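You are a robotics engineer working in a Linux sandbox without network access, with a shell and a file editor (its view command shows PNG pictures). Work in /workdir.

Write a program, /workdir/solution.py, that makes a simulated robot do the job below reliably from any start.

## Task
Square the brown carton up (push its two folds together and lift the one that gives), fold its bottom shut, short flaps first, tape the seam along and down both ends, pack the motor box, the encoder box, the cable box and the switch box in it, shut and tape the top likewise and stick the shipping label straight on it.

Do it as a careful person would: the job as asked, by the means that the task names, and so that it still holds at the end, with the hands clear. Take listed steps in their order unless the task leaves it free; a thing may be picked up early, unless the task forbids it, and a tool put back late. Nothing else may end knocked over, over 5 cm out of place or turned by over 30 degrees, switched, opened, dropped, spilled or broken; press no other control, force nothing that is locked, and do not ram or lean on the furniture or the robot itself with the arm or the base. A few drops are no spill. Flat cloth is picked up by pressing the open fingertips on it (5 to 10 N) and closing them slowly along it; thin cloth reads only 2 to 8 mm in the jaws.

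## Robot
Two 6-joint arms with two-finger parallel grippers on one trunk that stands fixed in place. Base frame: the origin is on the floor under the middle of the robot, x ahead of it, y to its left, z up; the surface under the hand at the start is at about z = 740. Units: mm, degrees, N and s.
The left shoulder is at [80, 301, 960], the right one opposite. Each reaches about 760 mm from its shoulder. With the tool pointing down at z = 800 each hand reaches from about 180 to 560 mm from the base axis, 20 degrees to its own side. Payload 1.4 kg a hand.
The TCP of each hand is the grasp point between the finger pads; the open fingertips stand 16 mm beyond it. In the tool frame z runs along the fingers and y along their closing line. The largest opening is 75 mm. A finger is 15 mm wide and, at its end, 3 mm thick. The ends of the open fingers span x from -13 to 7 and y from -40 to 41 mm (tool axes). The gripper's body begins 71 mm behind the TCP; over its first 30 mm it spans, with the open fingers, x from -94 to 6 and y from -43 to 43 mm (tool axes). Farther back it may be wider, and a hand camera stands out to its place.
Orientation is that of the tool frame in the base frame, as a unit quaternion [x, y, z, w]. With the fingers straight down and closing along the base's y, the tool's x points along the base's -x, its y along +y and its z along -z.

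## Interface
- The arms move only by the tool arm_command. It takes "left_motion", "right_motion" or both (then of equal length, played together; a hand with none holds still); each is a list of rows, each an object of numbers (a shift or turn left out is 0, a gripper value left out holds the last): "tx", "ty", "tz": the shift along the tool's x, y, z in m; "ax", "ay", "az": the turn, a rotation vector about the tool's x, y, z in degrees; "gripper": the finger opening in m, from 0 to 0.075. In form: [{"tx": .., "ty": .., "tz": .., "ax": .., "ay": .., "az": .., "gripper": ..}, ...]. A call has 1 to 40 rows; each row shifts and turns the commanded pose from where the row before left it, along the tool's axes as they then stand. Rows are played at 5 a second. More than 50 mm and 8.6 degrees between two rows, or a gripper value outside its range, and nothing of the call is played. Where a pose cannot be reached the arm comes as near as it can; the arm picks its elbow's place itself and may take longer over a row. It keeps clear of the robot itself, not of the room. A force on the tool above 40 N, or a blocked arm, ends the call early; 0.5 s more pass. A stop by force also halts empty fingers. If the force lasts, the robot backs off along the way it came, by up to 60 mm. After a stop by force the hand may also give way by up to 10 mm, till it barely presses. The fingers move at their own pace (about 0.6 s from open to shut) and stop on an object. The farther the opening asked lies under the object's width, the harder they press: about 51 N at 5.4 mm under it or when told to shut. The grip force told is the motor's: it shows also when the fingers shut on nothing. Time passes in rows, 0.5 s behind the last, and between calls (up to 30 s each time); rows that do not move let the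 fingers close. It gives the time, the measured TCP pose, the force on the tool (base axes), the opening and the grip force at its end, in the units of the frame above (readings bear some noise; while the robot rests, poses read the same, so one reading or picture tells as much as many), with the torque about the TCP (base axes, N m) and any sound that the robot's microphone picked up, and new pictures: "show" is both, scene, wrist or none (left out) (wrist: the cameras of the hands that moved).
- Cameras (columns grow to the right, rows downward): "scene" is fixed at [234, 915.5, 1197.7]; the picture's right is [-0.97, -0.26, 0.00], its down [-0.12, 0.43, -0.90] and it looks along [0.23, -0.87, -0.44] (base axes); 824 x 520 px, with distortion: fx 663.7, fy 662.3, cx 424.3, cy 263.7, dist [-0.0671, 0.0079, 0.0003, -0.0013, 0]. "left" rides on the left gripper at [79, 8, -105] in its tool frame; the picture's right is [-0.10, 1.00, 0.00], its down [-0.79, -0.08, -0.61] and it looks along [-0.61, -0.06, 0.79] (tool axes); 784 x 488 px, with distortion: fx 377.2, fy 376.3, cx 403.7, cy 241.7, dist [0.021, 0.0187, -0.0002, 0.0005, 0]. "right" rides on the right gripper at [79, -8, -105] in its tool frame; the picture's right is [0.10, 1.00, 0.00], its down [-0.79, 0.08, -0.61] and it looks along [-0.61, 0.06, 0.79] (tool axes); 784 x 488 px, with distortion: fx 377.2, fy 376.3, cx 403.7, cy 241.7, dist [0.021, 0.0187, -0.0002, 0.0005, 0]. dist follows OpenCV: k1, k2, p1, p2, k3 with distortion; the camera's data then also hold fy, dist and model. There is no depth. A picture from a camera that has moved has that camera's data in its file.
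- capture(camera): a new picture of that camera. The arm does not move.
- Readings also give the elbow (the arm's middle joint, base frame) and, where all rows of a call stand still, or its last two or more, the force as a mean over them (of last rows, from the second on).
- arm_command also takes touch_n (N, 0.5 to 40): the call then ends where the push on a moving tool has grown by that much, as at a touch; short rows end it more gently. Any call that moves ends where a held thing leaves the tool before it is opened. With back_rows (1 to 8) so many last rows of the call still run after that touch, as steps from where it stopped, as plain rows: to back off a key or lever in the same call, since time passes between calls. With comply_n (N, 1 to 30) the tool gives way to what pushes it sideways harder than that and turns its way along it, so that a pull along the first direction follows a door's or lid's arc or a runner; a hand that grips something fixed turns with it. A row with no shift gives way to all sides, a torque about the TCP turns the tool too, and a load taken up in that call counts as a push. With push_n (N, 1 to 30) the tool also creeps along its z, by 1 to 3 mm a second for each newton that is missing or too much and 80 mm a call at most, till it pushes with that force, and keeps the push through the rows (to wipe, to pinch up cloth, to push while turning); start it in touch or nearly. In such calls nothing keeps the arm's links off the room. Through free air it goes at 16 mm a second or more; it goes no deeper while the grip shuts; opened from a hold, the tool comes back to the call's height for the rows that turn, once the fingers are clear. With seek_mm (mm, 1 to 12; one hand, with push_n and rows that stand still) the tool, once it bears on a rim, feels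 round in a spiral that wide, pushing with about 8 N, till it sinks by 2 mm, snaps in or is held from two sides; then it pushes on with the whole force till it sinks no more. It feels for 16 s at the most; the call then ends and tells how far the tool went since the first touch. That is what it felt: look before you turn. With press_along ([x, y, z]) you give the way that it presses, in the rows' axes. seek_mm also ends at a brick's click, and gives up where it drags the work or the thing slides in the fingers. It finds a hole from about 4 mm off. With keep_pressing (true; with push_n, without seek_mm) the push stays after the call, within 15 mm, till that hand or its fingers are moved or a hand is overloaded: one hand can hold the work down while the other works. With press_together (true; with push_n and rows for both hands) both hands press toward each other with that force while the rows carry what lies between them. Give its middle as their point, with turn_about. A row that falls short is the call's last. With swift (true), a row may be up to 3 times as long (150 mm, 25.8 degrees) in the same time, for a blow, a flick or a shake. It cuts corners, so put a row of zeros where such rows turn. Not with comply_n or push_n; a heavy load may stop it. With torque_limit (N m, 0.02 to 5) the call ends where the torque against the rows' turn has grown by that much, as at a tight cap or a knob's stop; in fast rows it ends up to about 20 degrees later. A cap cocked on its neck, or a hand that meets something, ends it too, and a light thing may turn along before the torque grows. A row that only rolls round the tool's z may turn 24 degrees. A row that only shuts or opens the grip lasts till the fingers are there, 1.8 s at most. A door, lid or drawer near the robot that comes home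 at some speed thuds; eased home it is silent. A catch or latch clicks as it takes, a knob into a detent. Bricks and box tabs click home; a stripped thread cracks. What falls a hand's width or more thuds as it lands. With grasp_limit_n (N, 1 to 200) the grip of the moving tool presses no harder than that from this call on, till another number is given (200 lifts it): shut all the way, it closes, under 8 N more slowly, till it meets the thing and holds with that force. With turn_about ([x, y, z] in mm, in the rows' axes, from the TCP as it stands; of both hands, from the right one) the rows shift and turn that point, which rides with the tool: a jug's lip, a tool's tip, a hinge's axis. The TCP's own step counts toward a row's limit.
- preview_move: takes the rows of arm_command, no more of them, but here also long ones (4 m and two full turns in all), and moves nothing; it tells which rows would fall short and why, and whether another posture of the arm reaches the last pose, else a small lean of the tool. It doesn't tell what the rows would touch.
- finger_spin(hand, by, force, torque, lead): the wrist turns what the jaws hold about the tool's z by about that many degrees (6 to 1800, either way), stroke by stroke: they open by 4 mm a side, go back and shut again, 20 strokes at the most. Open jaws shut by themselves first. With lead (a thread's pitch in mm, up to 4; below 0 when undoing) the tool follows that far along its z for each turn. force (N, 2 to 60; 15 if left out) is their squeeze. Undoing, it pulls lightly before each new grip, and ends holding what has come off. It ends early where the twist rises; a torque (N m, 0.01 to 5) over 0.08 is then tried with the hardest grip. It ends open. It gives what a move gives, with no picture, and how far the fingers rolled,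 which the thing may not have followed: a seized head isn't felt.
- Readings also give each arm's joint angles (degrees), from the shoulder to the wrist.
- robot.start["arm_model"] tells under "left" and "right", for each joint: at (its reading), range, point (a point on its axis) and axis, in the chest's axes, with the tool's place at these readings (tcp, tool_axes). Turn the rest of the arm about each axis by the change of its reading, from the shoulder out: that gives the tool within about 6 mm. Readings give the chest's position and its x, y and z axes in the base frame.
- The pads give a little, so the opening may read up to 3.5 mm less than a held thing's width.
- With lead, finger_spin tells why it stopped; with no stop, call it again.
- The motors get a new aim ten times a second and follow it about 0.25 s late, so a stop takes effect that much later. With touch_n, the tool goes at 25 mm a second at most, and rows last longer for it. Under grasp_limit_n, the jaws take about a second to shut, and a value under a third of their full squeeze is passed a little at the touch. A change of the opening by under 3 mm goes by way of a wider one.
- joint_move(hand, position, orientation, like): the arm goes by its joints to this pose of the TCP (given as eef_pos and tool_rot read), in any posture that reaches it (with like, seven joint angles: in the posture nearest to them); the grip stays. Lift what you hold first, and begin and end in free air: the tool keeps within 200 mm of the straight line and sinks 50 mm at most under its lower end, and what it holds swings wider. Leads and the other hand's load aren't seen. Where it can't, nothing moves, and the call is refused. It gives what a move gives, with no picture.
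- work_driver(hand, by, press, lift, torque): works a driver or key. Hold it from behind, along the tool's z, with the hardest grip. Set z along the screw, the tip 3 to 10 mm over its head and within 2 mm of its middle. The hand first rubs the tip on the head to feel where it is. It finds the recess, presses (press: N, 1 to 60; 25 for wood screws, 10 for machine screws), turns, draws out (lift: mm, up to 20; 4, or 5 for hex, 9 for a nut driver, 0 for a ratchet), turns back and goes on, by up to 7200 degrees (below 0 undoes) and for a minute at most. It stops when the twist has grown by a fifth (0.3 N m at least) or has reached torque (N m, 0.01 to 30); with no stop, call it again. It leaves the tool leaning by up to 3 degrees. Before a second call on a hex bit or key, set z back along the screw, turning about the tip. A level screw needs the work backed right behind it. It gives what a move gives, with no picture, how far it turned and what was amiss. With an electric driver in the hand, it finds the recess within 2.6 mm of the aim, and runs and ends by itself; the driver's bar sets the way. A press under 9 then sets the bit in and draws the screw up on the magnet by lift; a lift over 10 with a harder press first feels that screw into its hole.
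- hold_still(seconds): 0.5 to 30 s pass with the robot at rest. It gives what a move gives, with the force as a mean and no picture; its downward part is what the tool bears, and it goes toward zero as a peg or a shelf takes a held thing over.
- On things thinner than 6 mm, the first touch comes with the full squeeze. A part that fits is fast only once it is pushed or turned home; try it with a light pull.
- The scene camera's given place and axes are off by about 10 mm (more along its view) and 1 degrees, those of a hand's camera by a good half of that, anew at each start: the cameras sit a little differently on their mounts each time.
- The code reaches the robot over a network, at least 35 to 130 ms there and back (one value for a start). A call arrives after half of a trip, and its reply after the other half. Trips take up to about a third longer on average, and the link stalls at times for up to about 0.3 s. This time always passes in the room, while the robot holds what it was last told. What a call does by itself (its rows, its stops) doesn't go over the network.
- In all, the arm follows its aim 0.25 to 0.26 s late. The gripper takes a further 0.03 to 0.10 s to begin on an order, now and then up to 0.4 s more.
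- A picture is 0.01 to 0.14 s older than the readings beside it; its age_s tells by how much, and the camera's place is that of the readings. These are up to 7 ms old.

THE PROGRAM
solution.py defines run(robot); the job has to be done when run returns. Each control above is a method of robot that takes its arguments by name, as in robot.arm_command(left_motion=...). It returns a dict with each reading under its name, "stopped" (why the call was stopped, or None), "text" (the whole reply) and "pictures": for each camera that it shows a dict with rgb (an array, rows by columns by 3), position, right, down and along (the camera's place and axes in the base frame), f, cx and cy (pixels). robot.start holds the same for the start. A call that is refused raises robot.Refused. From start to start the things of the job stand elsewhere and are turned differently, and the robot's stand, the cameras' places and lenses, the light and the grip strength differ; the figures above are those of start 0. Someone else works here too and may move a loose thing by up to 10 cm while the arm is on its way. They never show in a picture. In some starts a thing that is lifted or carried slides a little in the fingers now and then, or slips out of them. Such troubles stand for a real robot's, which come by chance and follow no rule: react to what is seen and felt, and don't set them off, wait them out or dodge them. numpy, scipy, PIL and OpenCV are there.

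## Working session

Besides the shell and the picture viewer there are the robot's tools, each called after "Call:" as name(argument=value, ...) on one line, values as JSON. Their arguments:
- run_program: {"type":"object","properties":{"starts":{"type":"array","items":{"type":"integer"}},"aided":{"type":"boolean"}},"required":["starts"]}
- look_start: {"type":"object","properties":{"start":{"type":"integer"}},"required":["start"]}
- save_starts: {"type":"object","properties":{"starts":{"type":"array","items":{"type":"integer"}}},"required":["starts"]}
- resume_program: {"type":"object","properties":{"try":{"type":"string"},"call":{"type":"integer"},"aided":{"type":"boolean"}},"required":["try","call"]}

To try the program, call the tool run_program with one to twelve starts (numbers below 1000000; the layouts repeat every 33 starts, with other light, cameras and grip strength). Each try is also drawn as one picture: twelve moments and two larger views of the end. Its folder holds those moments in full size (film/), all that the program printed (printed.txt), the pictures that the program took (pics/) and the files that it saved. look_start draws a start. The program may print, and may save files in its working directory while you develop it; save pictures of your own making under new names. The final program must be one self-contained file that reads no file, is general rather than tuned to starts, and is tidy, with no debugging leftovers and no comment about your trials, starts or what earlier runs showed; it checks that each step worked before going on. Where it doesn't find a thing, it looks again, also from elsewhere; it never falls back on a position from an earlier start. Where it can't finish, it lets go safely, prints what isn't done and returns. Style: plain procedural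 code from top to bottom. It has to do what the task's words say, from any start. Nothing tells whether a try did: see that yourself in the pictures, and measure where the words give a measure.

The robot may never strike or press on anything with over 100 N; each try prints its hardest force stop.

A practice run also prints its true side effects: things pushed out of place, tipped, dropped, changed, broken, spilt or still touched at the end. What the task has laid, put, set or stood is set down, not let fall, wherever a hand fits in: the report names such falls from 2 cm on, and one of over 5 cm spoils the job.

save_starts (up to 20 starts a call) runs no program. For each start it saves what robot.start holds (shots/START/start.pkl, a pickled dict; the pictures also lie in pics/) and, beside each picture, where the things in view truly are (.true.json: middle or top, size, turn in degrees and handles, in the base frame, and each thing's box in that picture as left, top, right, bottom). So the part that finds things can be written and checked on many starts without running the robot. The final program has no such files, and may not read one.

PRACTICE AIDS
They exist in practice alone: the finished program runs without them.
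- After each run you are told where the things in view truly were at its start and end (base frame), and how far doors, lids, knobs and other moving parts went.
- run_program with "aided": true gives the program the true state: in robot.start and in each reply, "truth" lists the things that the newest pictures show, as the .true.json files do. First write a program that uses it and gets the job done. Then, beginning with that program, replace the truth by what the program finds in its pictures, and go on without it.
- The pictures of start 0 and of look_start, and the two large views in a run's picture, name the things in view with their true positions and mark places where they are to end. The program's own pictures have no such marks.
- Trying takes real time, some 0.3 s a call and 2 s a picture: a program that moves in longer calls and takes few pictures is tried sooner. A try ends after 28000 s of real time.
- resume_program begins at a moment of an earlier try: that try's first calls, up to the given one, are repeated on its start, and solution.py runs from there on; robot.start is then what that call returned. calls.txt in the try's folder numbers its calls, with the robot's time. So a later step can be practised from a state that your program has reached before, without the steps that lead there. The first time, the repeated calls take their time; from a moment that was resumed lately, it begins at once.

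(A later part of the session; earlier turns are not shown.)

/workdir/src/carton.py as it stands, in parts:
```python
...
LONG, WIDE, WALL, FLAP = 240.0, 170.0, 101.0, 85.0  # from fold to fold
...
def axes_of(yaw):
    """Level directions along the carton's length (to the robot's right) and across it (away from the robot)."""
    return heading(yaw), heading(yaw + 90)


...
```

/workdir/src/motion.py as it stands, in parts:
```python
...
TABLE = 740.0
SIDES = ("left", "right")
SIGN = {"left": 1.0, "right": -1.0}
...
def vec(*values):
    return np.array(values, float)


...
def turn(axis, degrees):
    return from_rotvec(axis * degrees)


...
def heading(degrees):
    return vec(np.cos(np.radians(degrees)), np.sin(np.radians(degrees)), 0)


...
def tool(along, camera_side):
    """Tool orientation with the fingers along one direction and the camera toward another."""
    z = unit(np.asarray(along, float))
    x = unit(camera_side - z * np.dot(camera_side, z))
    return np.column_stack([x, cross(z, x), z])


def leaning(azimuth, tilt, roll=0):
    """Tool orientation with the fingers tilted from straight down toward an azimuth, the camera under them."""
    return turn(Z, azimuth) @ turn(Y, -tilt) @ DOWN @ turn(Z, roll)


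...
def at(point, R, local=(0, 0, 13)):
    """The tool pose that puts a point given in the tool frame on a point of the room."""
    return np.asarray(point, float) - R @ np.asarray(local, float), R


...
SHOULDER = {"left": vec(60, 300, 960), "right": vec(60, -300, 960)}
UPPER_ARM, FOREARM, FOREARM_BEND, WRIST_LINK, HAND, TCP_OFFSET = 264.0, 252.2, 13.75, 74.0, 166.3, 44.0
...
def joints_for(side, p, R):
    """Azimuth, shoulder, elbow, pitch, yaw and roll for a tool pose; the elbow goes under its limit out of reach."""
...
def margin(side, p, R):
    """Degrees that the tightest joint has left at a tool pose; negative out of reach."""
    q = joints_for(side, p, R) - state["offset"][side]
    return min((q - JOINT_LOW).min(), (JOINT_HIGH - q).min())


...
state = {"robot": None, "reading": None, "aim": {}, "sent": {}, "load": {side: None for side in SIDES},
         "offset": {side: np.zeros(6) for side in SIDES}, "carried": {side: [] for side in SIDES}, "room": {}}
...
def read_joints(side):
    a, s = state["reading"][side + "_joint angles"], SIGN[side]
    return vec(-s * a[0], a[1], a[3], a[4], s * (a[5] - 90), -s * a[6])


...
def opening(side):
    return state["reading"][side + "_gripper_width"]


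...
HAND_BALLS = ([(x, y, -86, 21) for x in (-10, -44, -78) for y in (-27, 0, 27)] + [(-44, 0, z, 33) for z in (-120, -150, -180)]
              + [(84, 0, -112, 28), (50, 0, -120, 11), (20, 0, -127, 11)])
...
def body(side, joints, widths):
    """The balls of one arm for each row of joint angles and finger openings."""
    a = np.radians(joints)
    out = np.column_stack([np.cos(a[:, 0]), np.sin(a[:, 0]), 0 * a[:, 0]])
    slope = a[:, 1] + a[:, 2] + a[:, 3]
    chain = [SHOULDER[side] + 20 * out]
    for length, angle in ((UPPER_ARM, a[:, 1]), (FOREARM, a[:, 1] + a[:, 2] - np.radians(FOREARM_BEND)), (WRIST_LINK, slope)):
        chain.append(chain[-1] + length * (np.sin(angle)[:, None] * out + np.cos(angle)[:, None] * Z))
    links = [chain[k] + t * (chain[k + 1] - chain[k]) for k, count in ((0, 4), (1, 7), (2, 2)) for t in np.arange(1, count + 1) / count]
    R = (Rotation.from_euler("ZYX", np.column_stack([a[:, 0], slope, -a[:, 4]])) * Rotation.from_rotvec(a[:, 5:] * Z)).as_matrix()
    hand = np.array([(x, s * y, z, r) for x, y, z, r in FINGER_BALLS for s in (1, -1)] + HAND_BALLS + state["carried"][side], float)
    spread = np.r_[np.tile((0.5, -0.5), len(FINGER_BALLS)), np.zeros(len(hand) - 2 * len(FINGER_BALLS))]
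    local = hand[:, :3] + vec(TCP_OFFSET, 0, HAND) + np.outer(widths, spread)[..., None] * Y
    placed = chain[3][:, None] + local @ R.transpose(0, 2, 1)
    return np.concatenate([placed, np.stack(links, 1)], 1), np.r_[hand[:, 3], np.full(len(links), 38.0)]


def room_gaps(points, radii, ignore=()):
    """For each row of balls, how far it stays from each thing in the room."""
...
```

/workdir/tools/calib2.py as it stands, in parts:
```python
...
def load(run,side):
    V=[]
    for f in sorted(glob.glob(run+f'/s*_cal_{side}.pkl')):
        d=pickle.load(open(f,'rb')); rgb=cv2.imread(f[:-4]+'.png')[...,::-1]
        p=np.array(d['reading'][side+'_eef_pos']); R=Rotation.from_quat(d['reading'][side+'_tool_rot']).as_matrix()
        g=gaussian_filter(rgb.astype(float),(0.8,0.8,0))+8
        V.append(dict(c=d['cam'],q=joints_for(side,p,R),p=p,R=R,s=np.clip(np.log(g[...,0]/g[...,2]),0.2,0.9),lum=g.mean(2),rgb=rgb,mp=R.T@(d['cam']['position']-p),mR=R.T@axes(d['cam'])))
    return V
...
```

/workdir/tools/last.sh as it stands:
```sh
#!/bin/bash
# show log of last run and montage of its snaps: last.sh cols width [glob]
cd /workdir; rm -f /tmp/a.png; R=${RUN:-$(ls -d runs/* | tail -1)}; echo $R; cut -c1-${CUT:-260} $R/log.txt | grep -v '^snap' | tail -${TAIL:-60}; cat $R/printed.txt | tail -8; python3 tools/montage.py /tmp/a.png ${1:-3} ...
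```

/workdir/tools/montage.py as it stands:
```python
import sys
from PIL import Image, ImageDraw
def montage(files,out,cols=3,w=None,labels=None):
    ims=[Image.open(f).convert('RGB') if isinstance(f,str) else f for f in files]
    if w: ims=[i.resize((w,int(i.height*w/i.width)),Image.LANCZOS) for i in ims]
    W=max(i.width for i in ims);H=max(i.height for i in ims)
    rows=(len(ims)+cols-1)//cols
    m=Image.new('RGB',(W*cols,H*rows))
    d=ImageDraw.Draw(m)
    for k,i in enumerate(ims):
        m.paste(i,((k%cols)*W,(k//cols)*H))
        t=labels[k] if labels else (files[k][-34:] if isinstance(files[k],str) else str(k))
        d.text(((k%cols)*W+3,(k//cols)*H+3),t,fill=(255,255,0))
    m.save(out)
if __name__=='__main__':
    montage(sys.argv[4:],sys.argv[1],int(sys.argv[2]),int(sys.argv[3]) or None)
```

```bash
cd /workdir; CUT=150 TAIL=130 tools/last.sh 5 380; tail -3 $(ls -d runs/* | tail -1)/calls.txt
```

```text
runs/065_start4
resumed /workdir/runs/064_start4/states.pkl 154
PACK motor box -51.0
#155 t=293.0 rt=3  L[505.4 308.5 819.3] e[-2.9 -0.3  3.3] F[ 1.4 -0.9  0.5] w74.5 
#156 t=294.2 rt=5  L[508.3 307.4 770.5] e[-0.1 -1.4  4.5] F[0.  0.  0.6] w74.5 
#157 t=295.6 rt=7  L[508.1 308.  769.6] e[-0.3 -0.8  3.6] F[-2.1  0.2 -0.1] w54.7 
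#158 t=296.8 rt=9  L[506.6 306.6 806.8] e[-1.8 -2.2 -9.2] F[-7.   0.7 -2.1] w54.7 
   PLAN pack_box 0.3s gap 13 l:carton ends 48 l:encoder box, 13 l:carton
   LOW MARGIN left 1.0 [521.7 221.6 983.8] [-14.1  47.6  36.   85.8   1.2  48.1]
#159 t=300.3 rt=16  L[379.2   2.2 988.7] e[ 2.2  2.2 -1.3] F[-5.6  4.5 -5.1] w54.7 
   TRUE c[465.0, 25.0, 792.0] yaw-92.0 tilt90 lewa=87.8
#161 t=302.9 rt=22  L[342.3  43.8 814.3] e[ 0.7 -1.5 -3.7] F[ 3.7 -1.7 -1.8] w54.7 
#162 t=304.3 rt=25  L[354.   28.4 788. ] e[ 12.3 -16.9  16. ] F[-0.6 -0.1  0.7] w54.7 the left forearm leant on something, up to 6 N
   TRUE c[456.0, 26.0, 793.0] yaw-89.0 tilt90 lewa=87.8
#164 t=305.3 rt=28  L[354.7  28.6 787.9] e[ 13.1 -16.7  15.9] F[-0.2  0.5  2.9] w65.9 the left forearm leant on something, up to 6 N
#165 t=308.1 rt=31  L[377.3   1.6 985.6] e[ 0.2  1.6 -4.4] F[-1.   1.1 -1.6] w65.9 the left forearm leant on something, up to 6 N
   TRUE motor box [343.0, 57.0, 767.0] -92.0 4
   TRUE cable box [634.0, 184.0, 754.0] -118.0 0
   TRUE c[449.0, 27.0, 792.0] yaw-91.0 tilt90
PACK encoder box 91.0
#167 t=315.9 rt=43  L[513.1 441.3 819.1] e[0.8 0.3 6.1] F[-3.7 -1.3  0.3] w73.8 
#168 t=317.1 rt=45  L[513.5 443.7 767.4] e[1.2 2.7 4.4] F[-0.8  0.4  1.3] w73.8 
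#169 t=318.6 rt=47  L[513.5 444.  767.5] e[1.2 3.  4.5] F[-1.7 -0.8  0.5] w47.3 
#170 t=319.8 rt=50  L[509.5 441.7 808.8] e[-2.8  0.7 -4.2] F[ 1.8  0.1 -1.3] w47.3 
#171 t=328.5 rt=68  L[378.1 -20.4 992.4] e[1.8 3.1 2.4] F[ 0.4 -0.3  0.1] w47.3 
   TRUE c[449.0, 27.0, 792.0] yaw-91.0 tilt90 lewa=87.8
#173 t=330.9 rt=76  L[406.2 -24.  815.8] e[-8.   3.3  0.8] F[-2.5  2.   0.4] w47.3 
#174 t=332.3 rt=79  L[412.6 -27.  777.5] e[-1.5  0.2  8.5] F[-1.1  0.2  2.3] w47.3 
   TRUE c[459.0, 28.0, 792.0] yaw-88.0 tilt90 lewa=87.8
#176 t=333.3 rt=82  L[412.1 -27.  776.1] e[-2.1  0.3  7.1] F[-0.6 -0.5  1.3] w61.2 
#177 t=336.1 rt=86  L[376.5 -21.  988.1] e[ 0.3  2.4 -1.9] F[-1.1  1.5 -1.6] w61.4 
   TRUE motor box [357.0, 50.0, 767.0] -88.0 4
   TRUE encoder box [411.0, -45.0, 765.0] 91.0 0
   TRUE cable box [634.0, 184.0, 754.0] -118.0 0
   TRUE c[466.0, 28.0, 792.0] yaw-87.0 tilt90
#179 t=339.9 rt=94  L[624.3 184.3 827.9] e[-1.6 -1.3  6.8] F[-0.6  0.4  0.3] w0.0 
#180 t=342.1 rt=98  L[610.6 187.9 779.3] e[24.2 -5.8 43.4] F[-6.1  0.5  9.1] w0.0 
#181 t=346.3 rt=103  L[384.4 311.4 767.2] e[-0.2 -0.4 -0.3] F[ 2.9 -0.1 -1.3] w0.0 
   TRUE c[466.0, 28.0, 792.0] yaw-87.0 tilt90 lewa=87.8
#183 t=347.7 rt=106  L[422.2 306.3 822. ] e[-1.7  2.3 -1.8] F[ 0.   0.2 -1.2] w0.0 
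True (array([426.2, 304. , 740. ]), -118.0, 42.5, 26.0, 768.0)
   LOW MARGIN left -0.3 [411.2 322.  998.2] [ 3.2 29.  63.8 87.1 -0.   3.2]
#184 t=349.3 rt=108  L[414.4 322.3 994. ] e[ 3.2  0.3 -4.1] F[-5.1 -0.2 -3.5] w74.9 left hand out of reach, approached as far as the arm can: row 5 (r
   TRUE motor box [357.0, 50.0, 767.0] -88.0 4
   TRUE encoder box [411.0, -45.0, 765.0] 91.0 0
   TRUE cable box [640.0, 183.0, 754.0] -118.0 0
   TRUE switch box [625.0, 440.0, 755.0] 146.0 0
#186 t=351.4 rt=113  L[617.9 439.4 828.2] e[0.8 1.3 5. ] F[-6.9 -2.   0.2] w0.0 
#187 t=353.5 rt=117  L[601.2 436.2 781. ] e[22.7  7.7 42.2] F[-6.9 -1.2  9.2] w0.0 
#188 t=357.7 rt=123  L[376.2 313.7 770.1] e[0.8 3.3 0. ] F[ 3.9  0.1 -0.8] w0.0 
   TRUE c[466.0, 28.0, 792.0] yaw-87.0 tilt90 lewa=87.8
#190 t=359.1 rt=126  L[413.8 321.5 824.3] e[-1.1  1.7 -1.5] F[1.5 0.1 0.2] w0.0 
True (array([417.2, 320. , 740. ]), 146.0, 35.0, 22.5, 770.0)
   LOW MARGIN left -0.3 [411.2 322.  998.2] [ 3.2 29.  63.8 87.1 -0.   3.2]
#191 t=360.5 rt=128  L[408.8 324.3 999.2] e[-2.4  2.3  1.1] F[-2.9 -0.3 -2.8] w74.5 
   TRUE motor box [357.0, 50.0, 767.0] -88.0 4
   TRUE encoder box [411.0, -45.0, 765.0] 91.0 0
   TRUE cable box [640.0, 183.0, 754.0] -118.0 0
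   TRUE switch box [607.0, 415.0, 762.0] 141.0 90
#193 t=362.8 rt=132  L[632.6 187.1 826.3] e[0.9 2.5 5.5] F[-3.4  0.6  1.8] w0.0 
#194 t=364.9 rt=136  L[616.  190.6 777.9] e[24.6 -2.2 43.6] F[-4.7  1.9  9.5] w0.0 
#195 t=368.1 rt=142  L[451.  277.4 758.5] e[-1.9  0.3 -2.1] F[-3.2  0.3 -0.3] w0.0 
   TRUE c[466.0, 28.0, 792.0] yaw-87.0 tilt90 lewa=87.8
#197 t=369.8 rt=146  L[494.3 269.9 821. ] e[-0.2  4.2 -2.7] F[-1.   1.  -2.1] w0.0 
True (array([497.1, 265.5, 740. ]), -118.0, 42.5, 26.0, 768.0)
   LOW MARGIN left -0.3 [411.2 322.  998.2] [ 3.2 29.  63.8 87.1 -0.   3.2]
#198 t=371.3 rt=149  L[411.8 323.6 994.5] e[ 0.6  1.6 -3.7] F[ 0.   0.4 -1.3] w74.7 
   TRUE motor box [357.0, 50.0, 767.0] -88.0 4
   TRUE encoder box [411.0, -45.0, 765.0] 91.0 0
   TRUE cable box [613.0, 198.0, 766.0] -114.0 90
   TRUE switch box [607.0, 415.0, 762.0] 141.0 90
PACK cable box 62.0
   LOW MARGIN left 2.2 [425.2 316.2 977.2] [ 3.4 32.5 63.4 84.6 -0.8 -4.3]
#200 t=373.6 rt=154  L[504.9 284.  814.4] e[-2.1 -0.1  1.4] F[-5.3 -0.7  0.2] w74.7 
#201 t=374.7 rt=155  L[508.3 285.  766.2] e[1.3 1.  3.2] F[-2.3 -1.3  1.1] w74.7 
#202 t=375.7 rt=157  L[508.4 286.3 766.3] e[1.4 2.3 3.3] F[ 0.3 -0.7  0.5] w43.7 
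#203 t=376.8 rt=158  L[506.3 284.6 809.5] e[-0.7  0.6 -3.5] F[-3.1 -0.1 -0.1] w43.7 
#204 t=383.2 rt=167  L[377.9   2.8 992.6] e[0.8 2.7 2.6] F[ 1.5 -0.9  1.5] w43.7 
   TRUE c[466.0, 28.0, 792.0] yaw-87.0 tilt90 lewa=87.8
#206 t=385.9 rt=173  L[414.2  44.7 819.9] e[-2.4  1.   4.9] F[-6.3  4.9  0.6] w43.7 
#207 t=387.3 rt=176  L[429.6  33.1 793.3] e[ 13.  -10.6  24.3] F[-4.4  3.2  3.7] w43.7 the left forearm leant on something, up to 6 N
   TRUE c[470.0, 28.0, 793.0] yaw-89.0 tilt90 lewa=87.8
#209 t=388.3 rt=179  L[429.9  32.1 793. ] e[ 13.2 -11.6  24. ] F[-2.7  1.7  2.2] w62.5 the left forearm leant on something, up to 9 N
#210 t=391.1 rt=184  L[376.1   1.5 987.4] e[-1.   1.5 -2.6] F[ 5.  -4.9  4.3] w62.6 the left forearm leant on something, up to 7 N
   TRUE motor box [356.0, 65.0, 767.0] -99.0 0
   TRUE encoder box [420.0, -41.0, 765.0] 87.0 0
   TRUE cable box [613.0, 198.0, 766.0] -114.0 90
   TRUE c[481.0, 28.0, 792.0] yaw-91.0 tilt90
PACK switch box 326.0
#212 t=394.7 rt=191  L[403.8 329.1 813.1] e[ 1.6 -1.   0.1] F[ 0.  -1.1  2. ] w68.8 
#213 t=395.8 rt=193  L[404.5 331.5 763.7] e[2.3 1.5 0.7] F[-2.3 -1.3  1.4] w68.8 
#214 t=396.8 rt=194  L[403.5 331.4 762.9] e[ 1.2  1.3 -0.1] F[ 0.6 -0.3  0.7] w36.7 
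#215 t=398.0 rt=195  L[401.5 332.3 810.5] e[-0.8  2.2 -2.5] F[ 0.5  0.4 -1. ] w36.7 
#216 t=401.9 rt=200  L[376.3 -19.8 992. ] e[0.  3.7 2. ] F[0.3 0.1 0. ] w36.7 
   TRUE c[481.0, 28.0, 792.0] yaw-91.0 tilt90 lewa=87.8
#218 t=404.3 rt=205  L[347.2 -28.  822.6] e[ 9.  -1.4  7.6] F[ 2.3 -0.7  1.7] w36.7 
#219 t=405.7 rt=207  L[345.4 -27.  773.7] e[ 7.3 -0.4  4.7] F[ 2.3 -0.5  0.3] w36.7 
   TRUE c[472.0, 17.0, 792.0] yaw-95.0 tilt90 lewa=87.8
#221 t=406.7 rt=210  L[346.4 -27.7 773.2] e[ 8.3 -1.1  4.2] F[ 1.3 -0.2 -0.1] w55.6 
#222 t=409.6 rt=214  L[375.2 -20.9 989.8] e[-1.1  2.5 -0.2] F[-5.   3.7 -2.5] w55.6 
   TRUE motor box [339.0, 62.0, 767.0] -105.0 0
   TRUE encoder box [396.0, -50.0, 765.0] 80.0 0
   TRUE cable box [613.0, 198.0, 766.0] -114.0 90
   TRUE c[458.0, 12.0, 792.0] yaw-97.0 tilt90
#224 t=411.9 rt=219  L[ 270.1  236.9 1045.2] e[ 1.7  1.7 -1.4] F[ 0.9 -1.7  2.8] w74.7 R[ 268.7 -178.8 1046.1] e[ 0.3  0.3 -0.5] F[1.7 0.3 2.1] w75.1 
   TRUE c[458.0, 12.0, 792.0] yaw-97.0 tilt90 bato=-1.3 frto=0.4 lebo=89.9 leto=1.1 lewa=87.8 ribo=89.9 rito=-1.4
   TRUE motor box [339.0, 62.0, 767.0] -105.0 0
   TRUE encoder box [396.0, -50.0, 765.0] 80.0 0
   TRUE cable box [613.0, 198.0, 766.0] -114.0 90
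   TRUE switch box [607.0, 415.0, 762.0] 141.0 90
225 411.9 s capture
226 412.0 s capture
227 412.1 s capture
```

View /tmp/a.png

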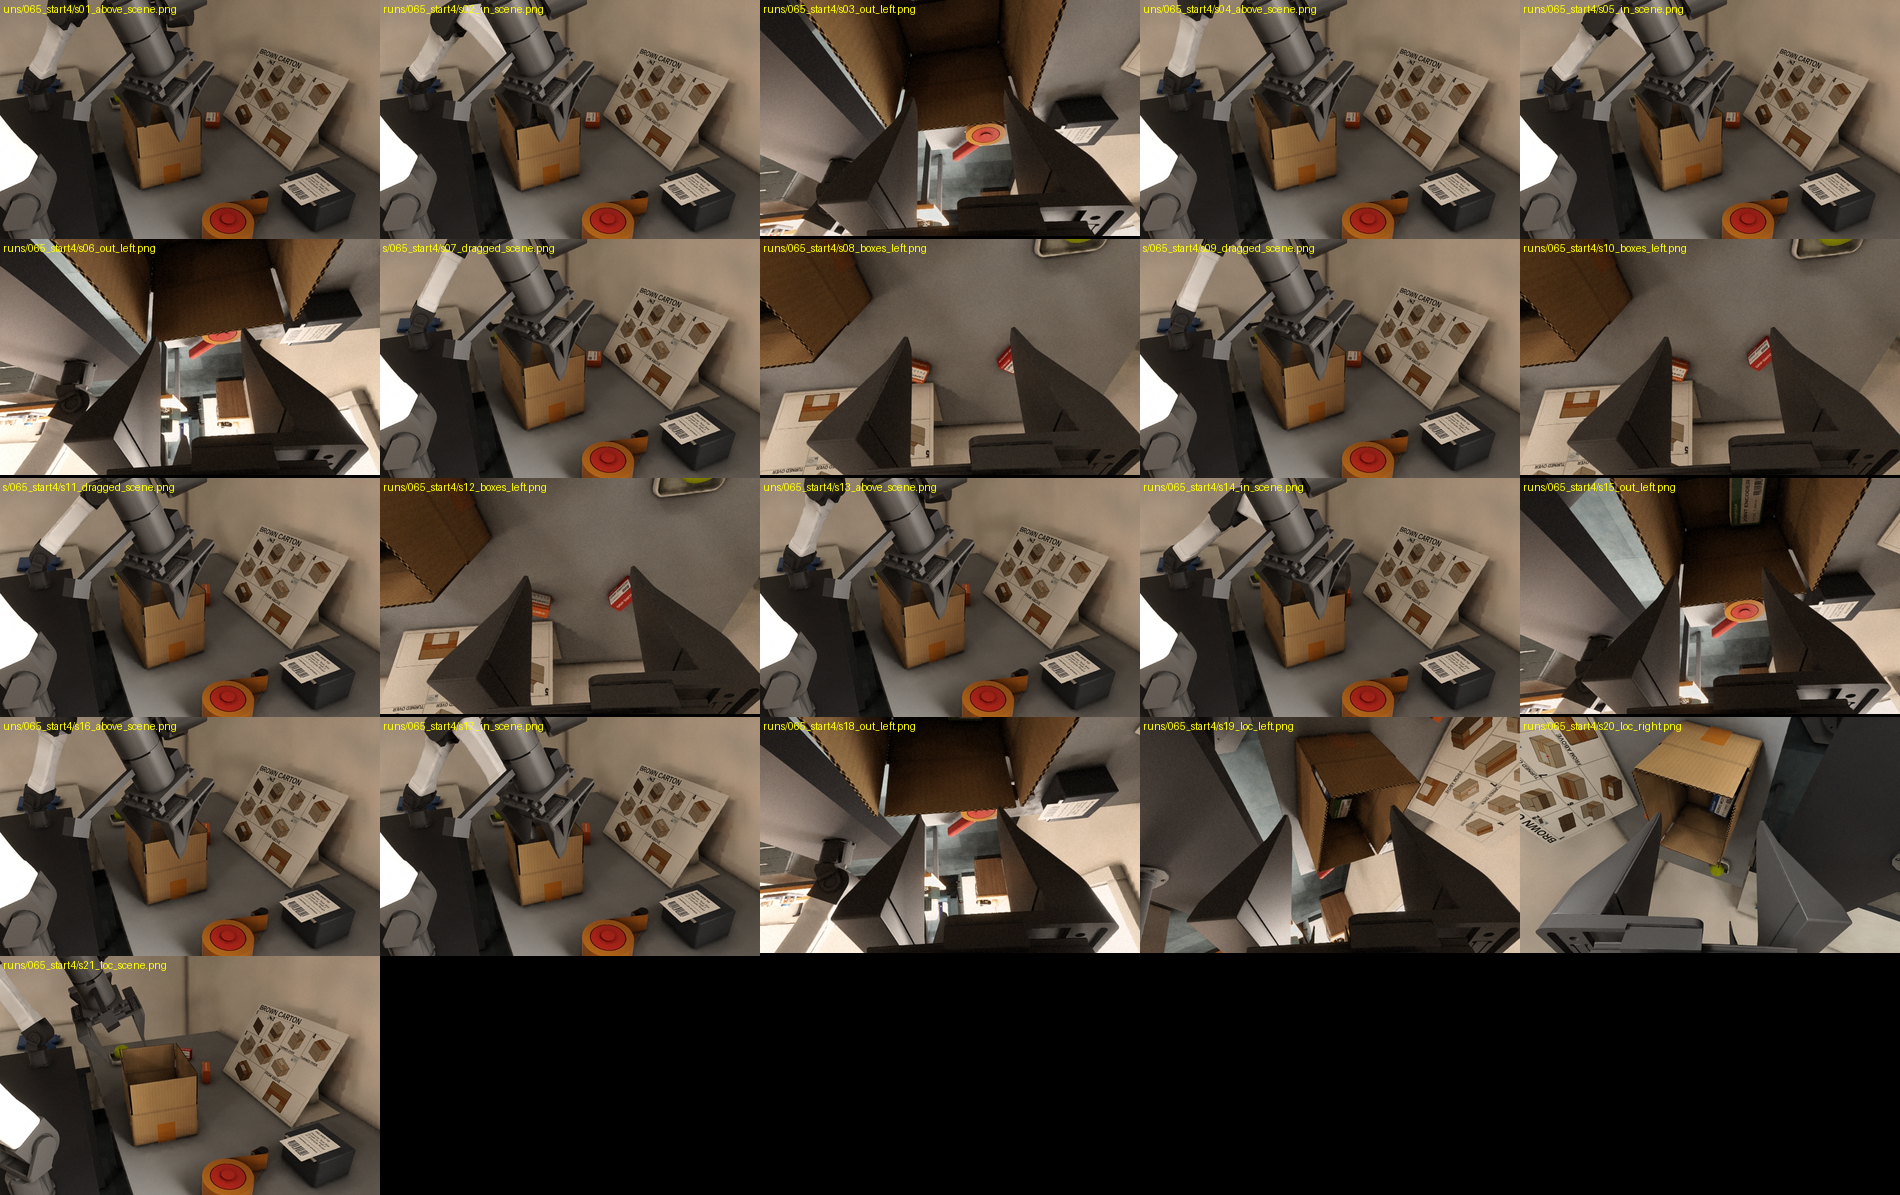

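```bash
cd /workdir; python3 - <<'EOF'
import cv2,numpy as np
a=cv2.imread('runs/064_start4/film/01_200s.png'); b=cv2.imread('runs/064_start4/s02_down_scene.png'); c=cv2.imread('runs/064_start4/s01_held_scene.png')
f=lambda im:(255*(im/255)**0.55).astype(np.uint8)
print(a.shape,b.shape)
o=np.hstack([cv2.resize(f(x),None,fx=1.5,fy=1.5) for x in (a[20:520,380:760],b[20:520,300:680],c[20:520,180:560])]); cv2.imwrite('/tmp/a.png',o)
EOF
cat tools/body.py | head -40
```

```text
(400, 640, 3) (520, 824, 3)
import numpy as np
exec(open('/workdir/src/motion.py').read())
from scipy.spatial import cKDTree
np.set_printoptions(precision=1,suppress=True,linewidth=200)
def tilted(az, tilt, roll=0): return turn(Z, az) @ turn(Y, -tilt) @ DOWN @ turn(Z, roll)
def _box(lo,hi,step=10):
    g=[np.linspace(a,b,max(2,int(np.ceil((b-a)/step))+1)) for a,b in zip(lo,hi)]
    return np.stack(np.meshgrid(*g,indexing='ij'),-1).reshape(-1,3)
def hand_pts(side,w=0):
    """points with radii in tool frame"""
    P=[]
    for z in np.arange(13,-72,-6):
        d=13-z; x0=-13-81*d/84; t=3+d*0.25
        for x in np.linspace(x0,7,max(3,int((7-x0)/8))):
            for s in (1,-1):
                P+=[(x,s*w/2,z,0),(x,s*min(w/2+t,max(43,w/2+3)),z,0)]
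    P+=[(*p,0) for p in _box((-94,-43,-101),(6,43,-71))]
    P+=[(-44,0,z,31) for z in np.arange(-110,-190,-10)]
    c=vec(84,8*SIGN[side],-112); P+=[(*(c+p),0) for p in _box((-16,-16,-16),(16,16,16),16)]
    P+=[(*(vec(-14,0,-135)+(c-vec(-14,0,-135))*t),7) for t in np.linspace(0,1,10)]
    return np.array(P,float)
_c={}
def arm_pts(side,p,R,w=0,hand_only=False):
    if (side,w) not in _c: _c[side,w]=hand_pts(side,w)
    H=_c[side,w].copy(); H[:,:3]=p+H[:,:3]@R.T
    if hand_only: return H
    q=joints_for(side,p,R)
    link=lambda a: np.sin(np.radians(a))*heading(q[0])+np.cos(np.radians(a))*Z
    s=SHOULDER[side]+20*heading(q[0]); e=s+264*link(q[1]); k=e+252.2*link(q[1]+q[2]-13.75); wj=k+74*link(q[1]+q[2]+q[3])
    L=[(*(a+(b-a)*t),r) for a,b,r in ((s,e,36),(e,k,34),(k,wj,40)) for t in np.linspace(0,1,12)]
    return np.r_[H,L]
def gap(A,B):
    d=np.linalg.norm(A[:,None,:3]-B[None,:,:3],axis=2)-A[:,None,3]-B[None,:,3]
    return d.min()
def plate_gap(A,o,e1,e2,l1,l2):
    """plate from o, spanning [0,l1] along e1 and [-l2,l2] along e2, 4 thick"""
    d=A[:,:3]-o; a=d@e1; b=d@e2; n=d@np.cross(e1,e2)
    return (np.sqrt(np.maximum(0,np.maximum(-a,a-l1))**2+np.maximum(0,abs(b)-l2)**2+n**2)-2-A[:,3])Traceback (most recent call last):
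  File "<stdin>", line 5, in <module>
    return _nx.concatenate(arrs, 1, dtype=dtype, casting=casting)
           ~~~~~~~~~~~~~~~^^^^^^^^^^^^^^^^^^^^^^^^^^^^^^^^^^^^^^^
ValueError: all the input array dimensions except for the concatenation axis must match exactly, but along dimension 0, the array at index 0 has size 570 and the array at index 1 has size 750
```

View /tmp/a.png

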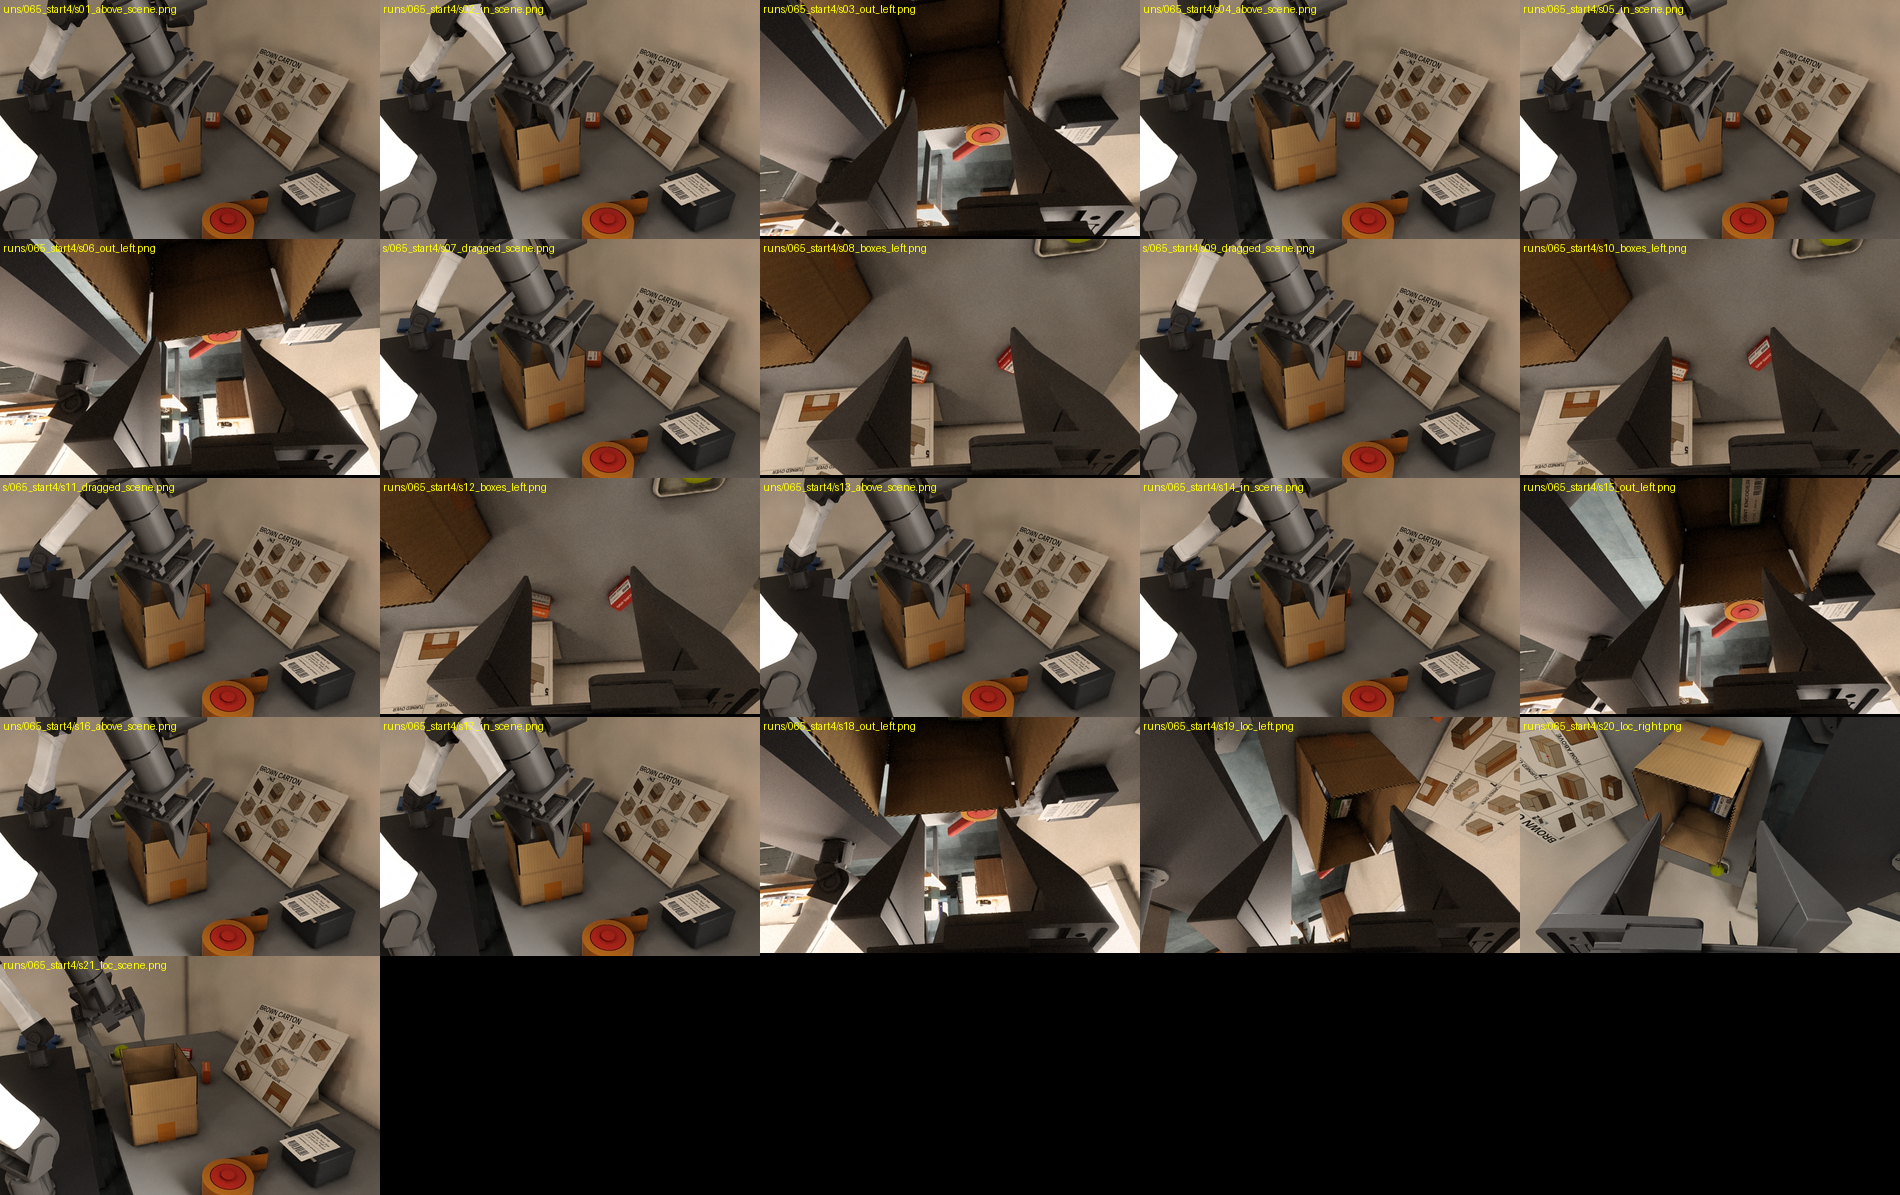

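```bash
cd /workdir; python3 - <<'EOF'
s=open('src/motion.py').read()
s=s.replace('''    R = (Rotation.from_euler("ZYX"''','''    links += [chain[3] + length * (np.cos(slope)[:, None] * out - np.sin(slope)[:, None] * Z) * -1 for length in (35, 62)]
    R = (Rotation.from_euler("ZYX"''')
open('/tmp/m.py','w').write(s)
EOF
cat > /tmp/ov.py <<'EOF'
exec(open('/tmp/m.py').read()); import pickle,sys
OFF={'left': vec(0.2,0.1,0.3,-1.2,-0.6,2.5), 'right': vec(-1.0,0.6,0.2,-2.2,2.9,-2.1)}
T=[]
for f,x0 in (('runs/064_start4/s02_down_scene',300),('runs/064_start4/s01_held_scene',180),('runs/060_start4/s01_touch_scene',330),('runs/062_start4/s05_end_scene',0)):
    d=pickle.load(open(f+'.pkl','rb')); im=cv2.imread(f+'.png'); im=(255*(im/255)**0.55).astype(np.uint8); c=d['cam']; state['reading']=d['reading']
    for side in SIDES:
        b,r=body(side,(read_joints(side)+OFF[side])[None],np.array([opening(side)]))
        A=np.array([c['right'],c['down'],c['along']]); q=(b[0]-c['position'])@A.T
        for i,(p,rr) in enumerate(zip(q,r)):
            if p[2]>50 and i>=27: cv2.circle(im,(int(c['cx']+c['f']*p[0]/p[2]),int(c['cy']+c['f']*p[1]/p[2])),int(rr*c['f']/p[2]),(0,0,255) if i>=len(r)-2 else (0,255,0),1)
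    T.append(im[:440,x0:x0+400])
cv2.imwrite('/tmp/a.png',np.hstack(T))
EOF
python3 /tmp/ov.py
```

```text
(no output)
```

View /tmp/a.png

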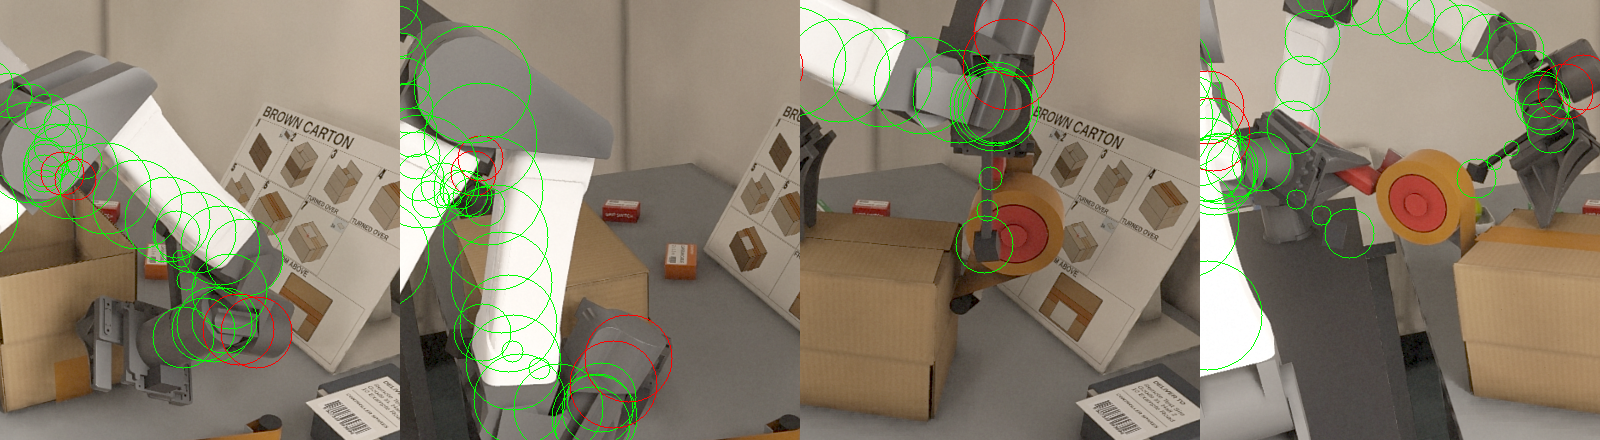

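```bash
cd /workdir; python3 - <<'EOF'
s=open('src/motion.py').read()
a=s.index('    a = np.radians(joints)\n'); b=s.index('    R = (Rotation.from_euler("ZYX"')
s=s[:a]+'''    a = np.radians(joints)
    slope = a[:, 1] + a[:, 2] + a[:, 3]

    def link(angle):
        return np.column_stack([np.sin(angle) * np.cos(a[:, 0]), np.sin(angle) * np.sin(a[:, 0]), np.cos(angle)])

    shoulder = SHOULDER[side] + 20 * link(np.full(len(a), np.pi / 2))
    elbow = shoulder + UPPER_ARM * link(a[:, 1])
    bend = elbow + FOREARM * link(a[:, 1] + a[:, 2] - np.radians(FOREARM_BEND))
    wrist = bend + WRIST_LINK * link(slope)
    links = ([shoulder + t * (elbow - shoulder) for t in (0.25, 0.5, 0.75, 1)]
             + [bend - back * link(a[:, 1] + a[:, 2]) for back in range(0, 246, 35)]
             + [(bend + wrist) / 2] + [wrist + out * link(slope - np.pi / 2) for out in (0, 25, 50, 72)])
'''+s[b:]
s=s.replace("placed = chain[3][:, None]","placed = wrist[:, None]").replace("np.r_[hand[:, 3], np.full(len(links), 38.0)]","np.r_[hand[:, 3], [38] * 13, [33] * 4]")
open('src/motion.py','w').write(s)
EOF
cat > /tmp/t2.py <<'EOF'
exec(open('src/motion.py').read()); np.set_printoptions(precision=0,suppress=True)
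HAND_BALLS[-3]=(84,0,-112,23)
def walls(m,yaw):
    u,v=heading(yaw),heading(yaw+90)
    state['room']={'R':(m+120*u,yaw,2,85,926),'L':(m-120*u,yaw,2,85,926),'far':(m+85*v,yaw,120,2,930),'near':(m-85*v,yaw,120,2,930)}; return u,v
for st,yaw in (((385,25),-90),((385,25),-65),((385,25),-40)):
    m=vec(*st,740); u,v=walls(m,yaw); print(st,yaw)
    for tau,U,z in ((-8,-17,772),(8,8,772),(12,12,772),(15,16,772),(15,16,778),(20,24,772),(28,56,769),(28,62,769)):
        o=[]
        for V in (-36,36):
            p=m+U*u+V*v+(z-740)*Z; R=leaning(yaw,tau); b,r=body('left',joints_for('left',p,R)[None],np.array([62.]))
            o.append((room_gaps(b[:,-4:],r[-4:],('table','platform'))[0],room_gaps(b[:,:-4],r[:-4],('table','platform'))[0],round(margin('left',p,R))))
        print('  ',tau,U,z,*[f'| housing {a} hand {b} m{c}' for a,b,c in o])
EOF
python3 /tmp/t2.py
```

```text
(385, 25) -90
   -8 -17 772 | housing [-18. 135.  38.  14.] hand [25. 10. 65. -7.] m35 | housing [-12. 135. -31.  86.] hand [25. 10. -7. 65.] m25
   8 8 772 | housing [ 12. 114.  39.  16.] hand [24.  4. 65. -7.] m50 | housing [ 17. 114. -14.  87.] hand [24.  4. -7. 65.] m40
   12 12 772 | housing [ 22. 107.  40.  16.] hand [27.  2. 65. -7.] m55 | housing [ 26. 107. -11.  87.] hand [27.  2. -7. 65.] m44
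   15 16 772 | housing [ 28. 102.  41.  16.] hand [28.  1. 65. -7.] m58 | housing [ 33. 102.  -9.  87.] hand [28.  1. -7. 65.] m47
   15 16 778 | housing [ 31. 103.  44.  18.] hand [28.  1. 65. -7.] m57 | housing [ 36. 103.  -3.  88.] hand [28.  1. -7. 65.] m46
   20 24 772 | housing [37. 95. 43. 16.] hand [29.  2. 65. -7.] m63 | housing [41. 95. -7. 87.] hand [29.  2. -7. 65.] m52
   28 56 769 | housing [ 31. 102.  45.  14.] hand [13. 24. 65. -7.] m69 | housing [ 34. 102.  -8.  86.] hand [13. 24. -7. 65.] m60
   28 62 769 | housing [ 26. 108.  46.  14.] hand [ 7. 30. 65. -7.] m69 | housing [ 29. 108.  -8.  86.] hand [ 7. 30. -7. 65.] m59
(385, 25) -65
   -8 -17 772 | housing [-33. 135.  64.  14.] hand [25. 10. 65. -7.] m28 | housing [-29. 135. -17.  86.] hand [25. 10. -7. 65.] m22
   8 8 772 | housing [  1. 114.  65.  16.] hand [24.  4. 65. -7.] m49 | housing [  4. 114.  -7.  87.] hand [24.  4. -7. 65.] m44
   12 12 772 | housing [ 11. 107.  67.  16.] hand [27.  2. 65. -7.] m55 | housing [ 14. 107.  -2.  87.] hand [27.  2. -7. 65.] m49
   15 16 772 | housing [ 18. 102.  68.  16.] hand [28.  1. 65. -7.] m59 | housing [ 20. 102.   1.  87.] hand [28.  1. -7. 65.] m53
   15 16 778 | housing [ 23. 103.  70.  18.] hand [28.  1. 65. -7.] m58 | housing [ 24. 103.   6.  88.] hand [28.  1. -7. 65.] m52
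   20 24 772 | housing [28. 95. 70. 16.] hand [29.  2. 65. -7.] m66 | housing [30. 95.  4. 87.] hand [29.  2. -7. 65.] m60
   28 56 769 | housing [ 26. 102.  72.  14.] hand [13. 24. 65. -7.] m75 | housing [ 27. 102.   5.  86.] hand [13. 24. -7. 65.] m70
   28 62 769 | housing [ 22. 108.  72.  14.] hand [ 7. 30. 65. -7.] m75 | housing [ 23. 108.   5.  86.] hand [ 7. 30. -7. 65.] m69
(385, 25) -40
   -8 -17 772 | housing [-34. 135.  86.   8.] hand [25. 10. 65. -7.] m24 | housing [-34. 135.   9.  86.] hand [25. 10. -7. 65.] m24
   8 8 772 | housing [ -0. 114.  87.  14.] hand [24.  4. 65. -7.] m47 | housing [ -0. 114.  14.  87.] hand [24.  4. -7. 65.] m47
   12 12 772 | housing [ 10. 107.  87.  16.] hand [27.  2. 65. -7.] m53 | housing [ 10. 107.  16.  87.] hand [27.  2. -7. 65.] m53
   15 16 772 | housing [ 16. 102.  87.  16.] hand [28.  1. 65. -7.] m58 | housing [ 16. 102.  16.  87.] hand [28.  1. -7. 65.] m58
   15 16 778 | housing [ 21. 103.  88.  18.] hand [28.  1. 65. -7.] m57 | housing [ 21. 103.  18.  88.] hand [28.  1. -7. 65.] m57
   20 24 772 | housing [26. 95. 87. 16.] hand [29.  2. 65. -7.] m65 | housing [26. 95. 16. 87.] hand [29.  2. -7. 65.] m65
   28 56 769 | housing [ 25. 102.  86.  14.] hand [13. 24. 65. -7.] m74 | housing [ 25. 102.  14.  86.] hand [13. 24. -7. 65.] m74
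   28 62 769 | housing [ 21. 108.  86.  14.] hand [ 7. 30. 65. -7.] m73 | housing [ 21. 108.  14.  86.] hand [ 7. 30. -7. 65.] m73
```

```bash
cd /workdir; cat > /tmp/t3.py <<'EOF'
exec(open('src/motion.py').read()+open('src/carton.py').read()); np.set_printoptions(precision=0,suppress=True)
def pose(side,m,yaw,height,spread,pitch,roll,gap):
    u,v=axes_of(yaw); n,a,b=SIGN[side]*u,np.radians(spread),np.radians(pitch)
    R=tool(np.cos(a)*n+np.sin(a)*(np.cos(b)*v-np.sin(b)*Z),n)@turn(Z,roll*SIGN[side])
    return at(m+(height-TABLE)*Z-(LONG/2+6+gap)*n,R)
state['room']={'gun':(vec(430,-325,0),0,54,54,798)}
for side in SIDES:
  res=[]
  for spread in (45,55,62,70):
    for pitch in (30,42,55,68,80,95,110):
      for roll in (90,-90,60,-60,120,-120,0,180):
        mm=99;gg=99;cc=99
        for height,top in ((890,930),(822,930)):
          for t,gap in ((0,26),(0,0),(0.5,0),(1,0),(1,26)):
            m=vec(400,20,740)+t*vec(5,-70,0); yaw=-90+53*t; p=pose(side,m,yaw,height,spread,pitch,roll,gap); mm=min(mm,margin(side,*p))
            b,r=body(side,joints_for(side,*p)[None],np.array([0.])); gg=min(gg,room_gaps(b,r).min())
            keep=state['room']; state['room']={'c':(m,yaw,122,89,top)}; cc=min(cc,room_gaps(b[:,6:],r[6:],('table','platform')).min()); state['room']=keep
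        res.append((min(mm,gg/2,(cc+4)*1.5),spread,pitch,roll,round(mm),round(gg),round(cc)))
  print(side); [print('  ',r[1:]) for r in sorted(res,reverse=True)[:7]]; print([r[1:] for r in res if r[1:4] in ((55,80,90),(62,42,90))])
EOF
python3 /tmp/t3.py
```

```text
left
   (62, 95, 90, 23, 33, 6)
   (55, 95, 90, 22, 20, 12)
   (45, 110, 90, 10, 24, 19)
   (55, 110, 90, 8, 44, 12)
   (62, 110, 90, 6, 57, 6)
   (62, 80, 90, 21, 5, 6)
   (45, 95, 90, 13, 2, 19)
[(55, 80, 90, 23, -7, 12), (62, 42, 90, 10, -30, 6)]
right
   (62, 42, 60, 22, 29, 9)
   (70, 30, 0, 11, 16, 10)
   (70, 55, 60, 21, 64, 0)
   (70, 42, 60, 24, 31, 0)
   (62, 55, 90, 5, 38, 6)
   (62, 30, 0, 10, 9, 13)
   (62, 42, 90, 25, 7, 6)
[(55, 80, 90, -67, 62, 12), (62, 42, 90, 25, 7, 6)]
```

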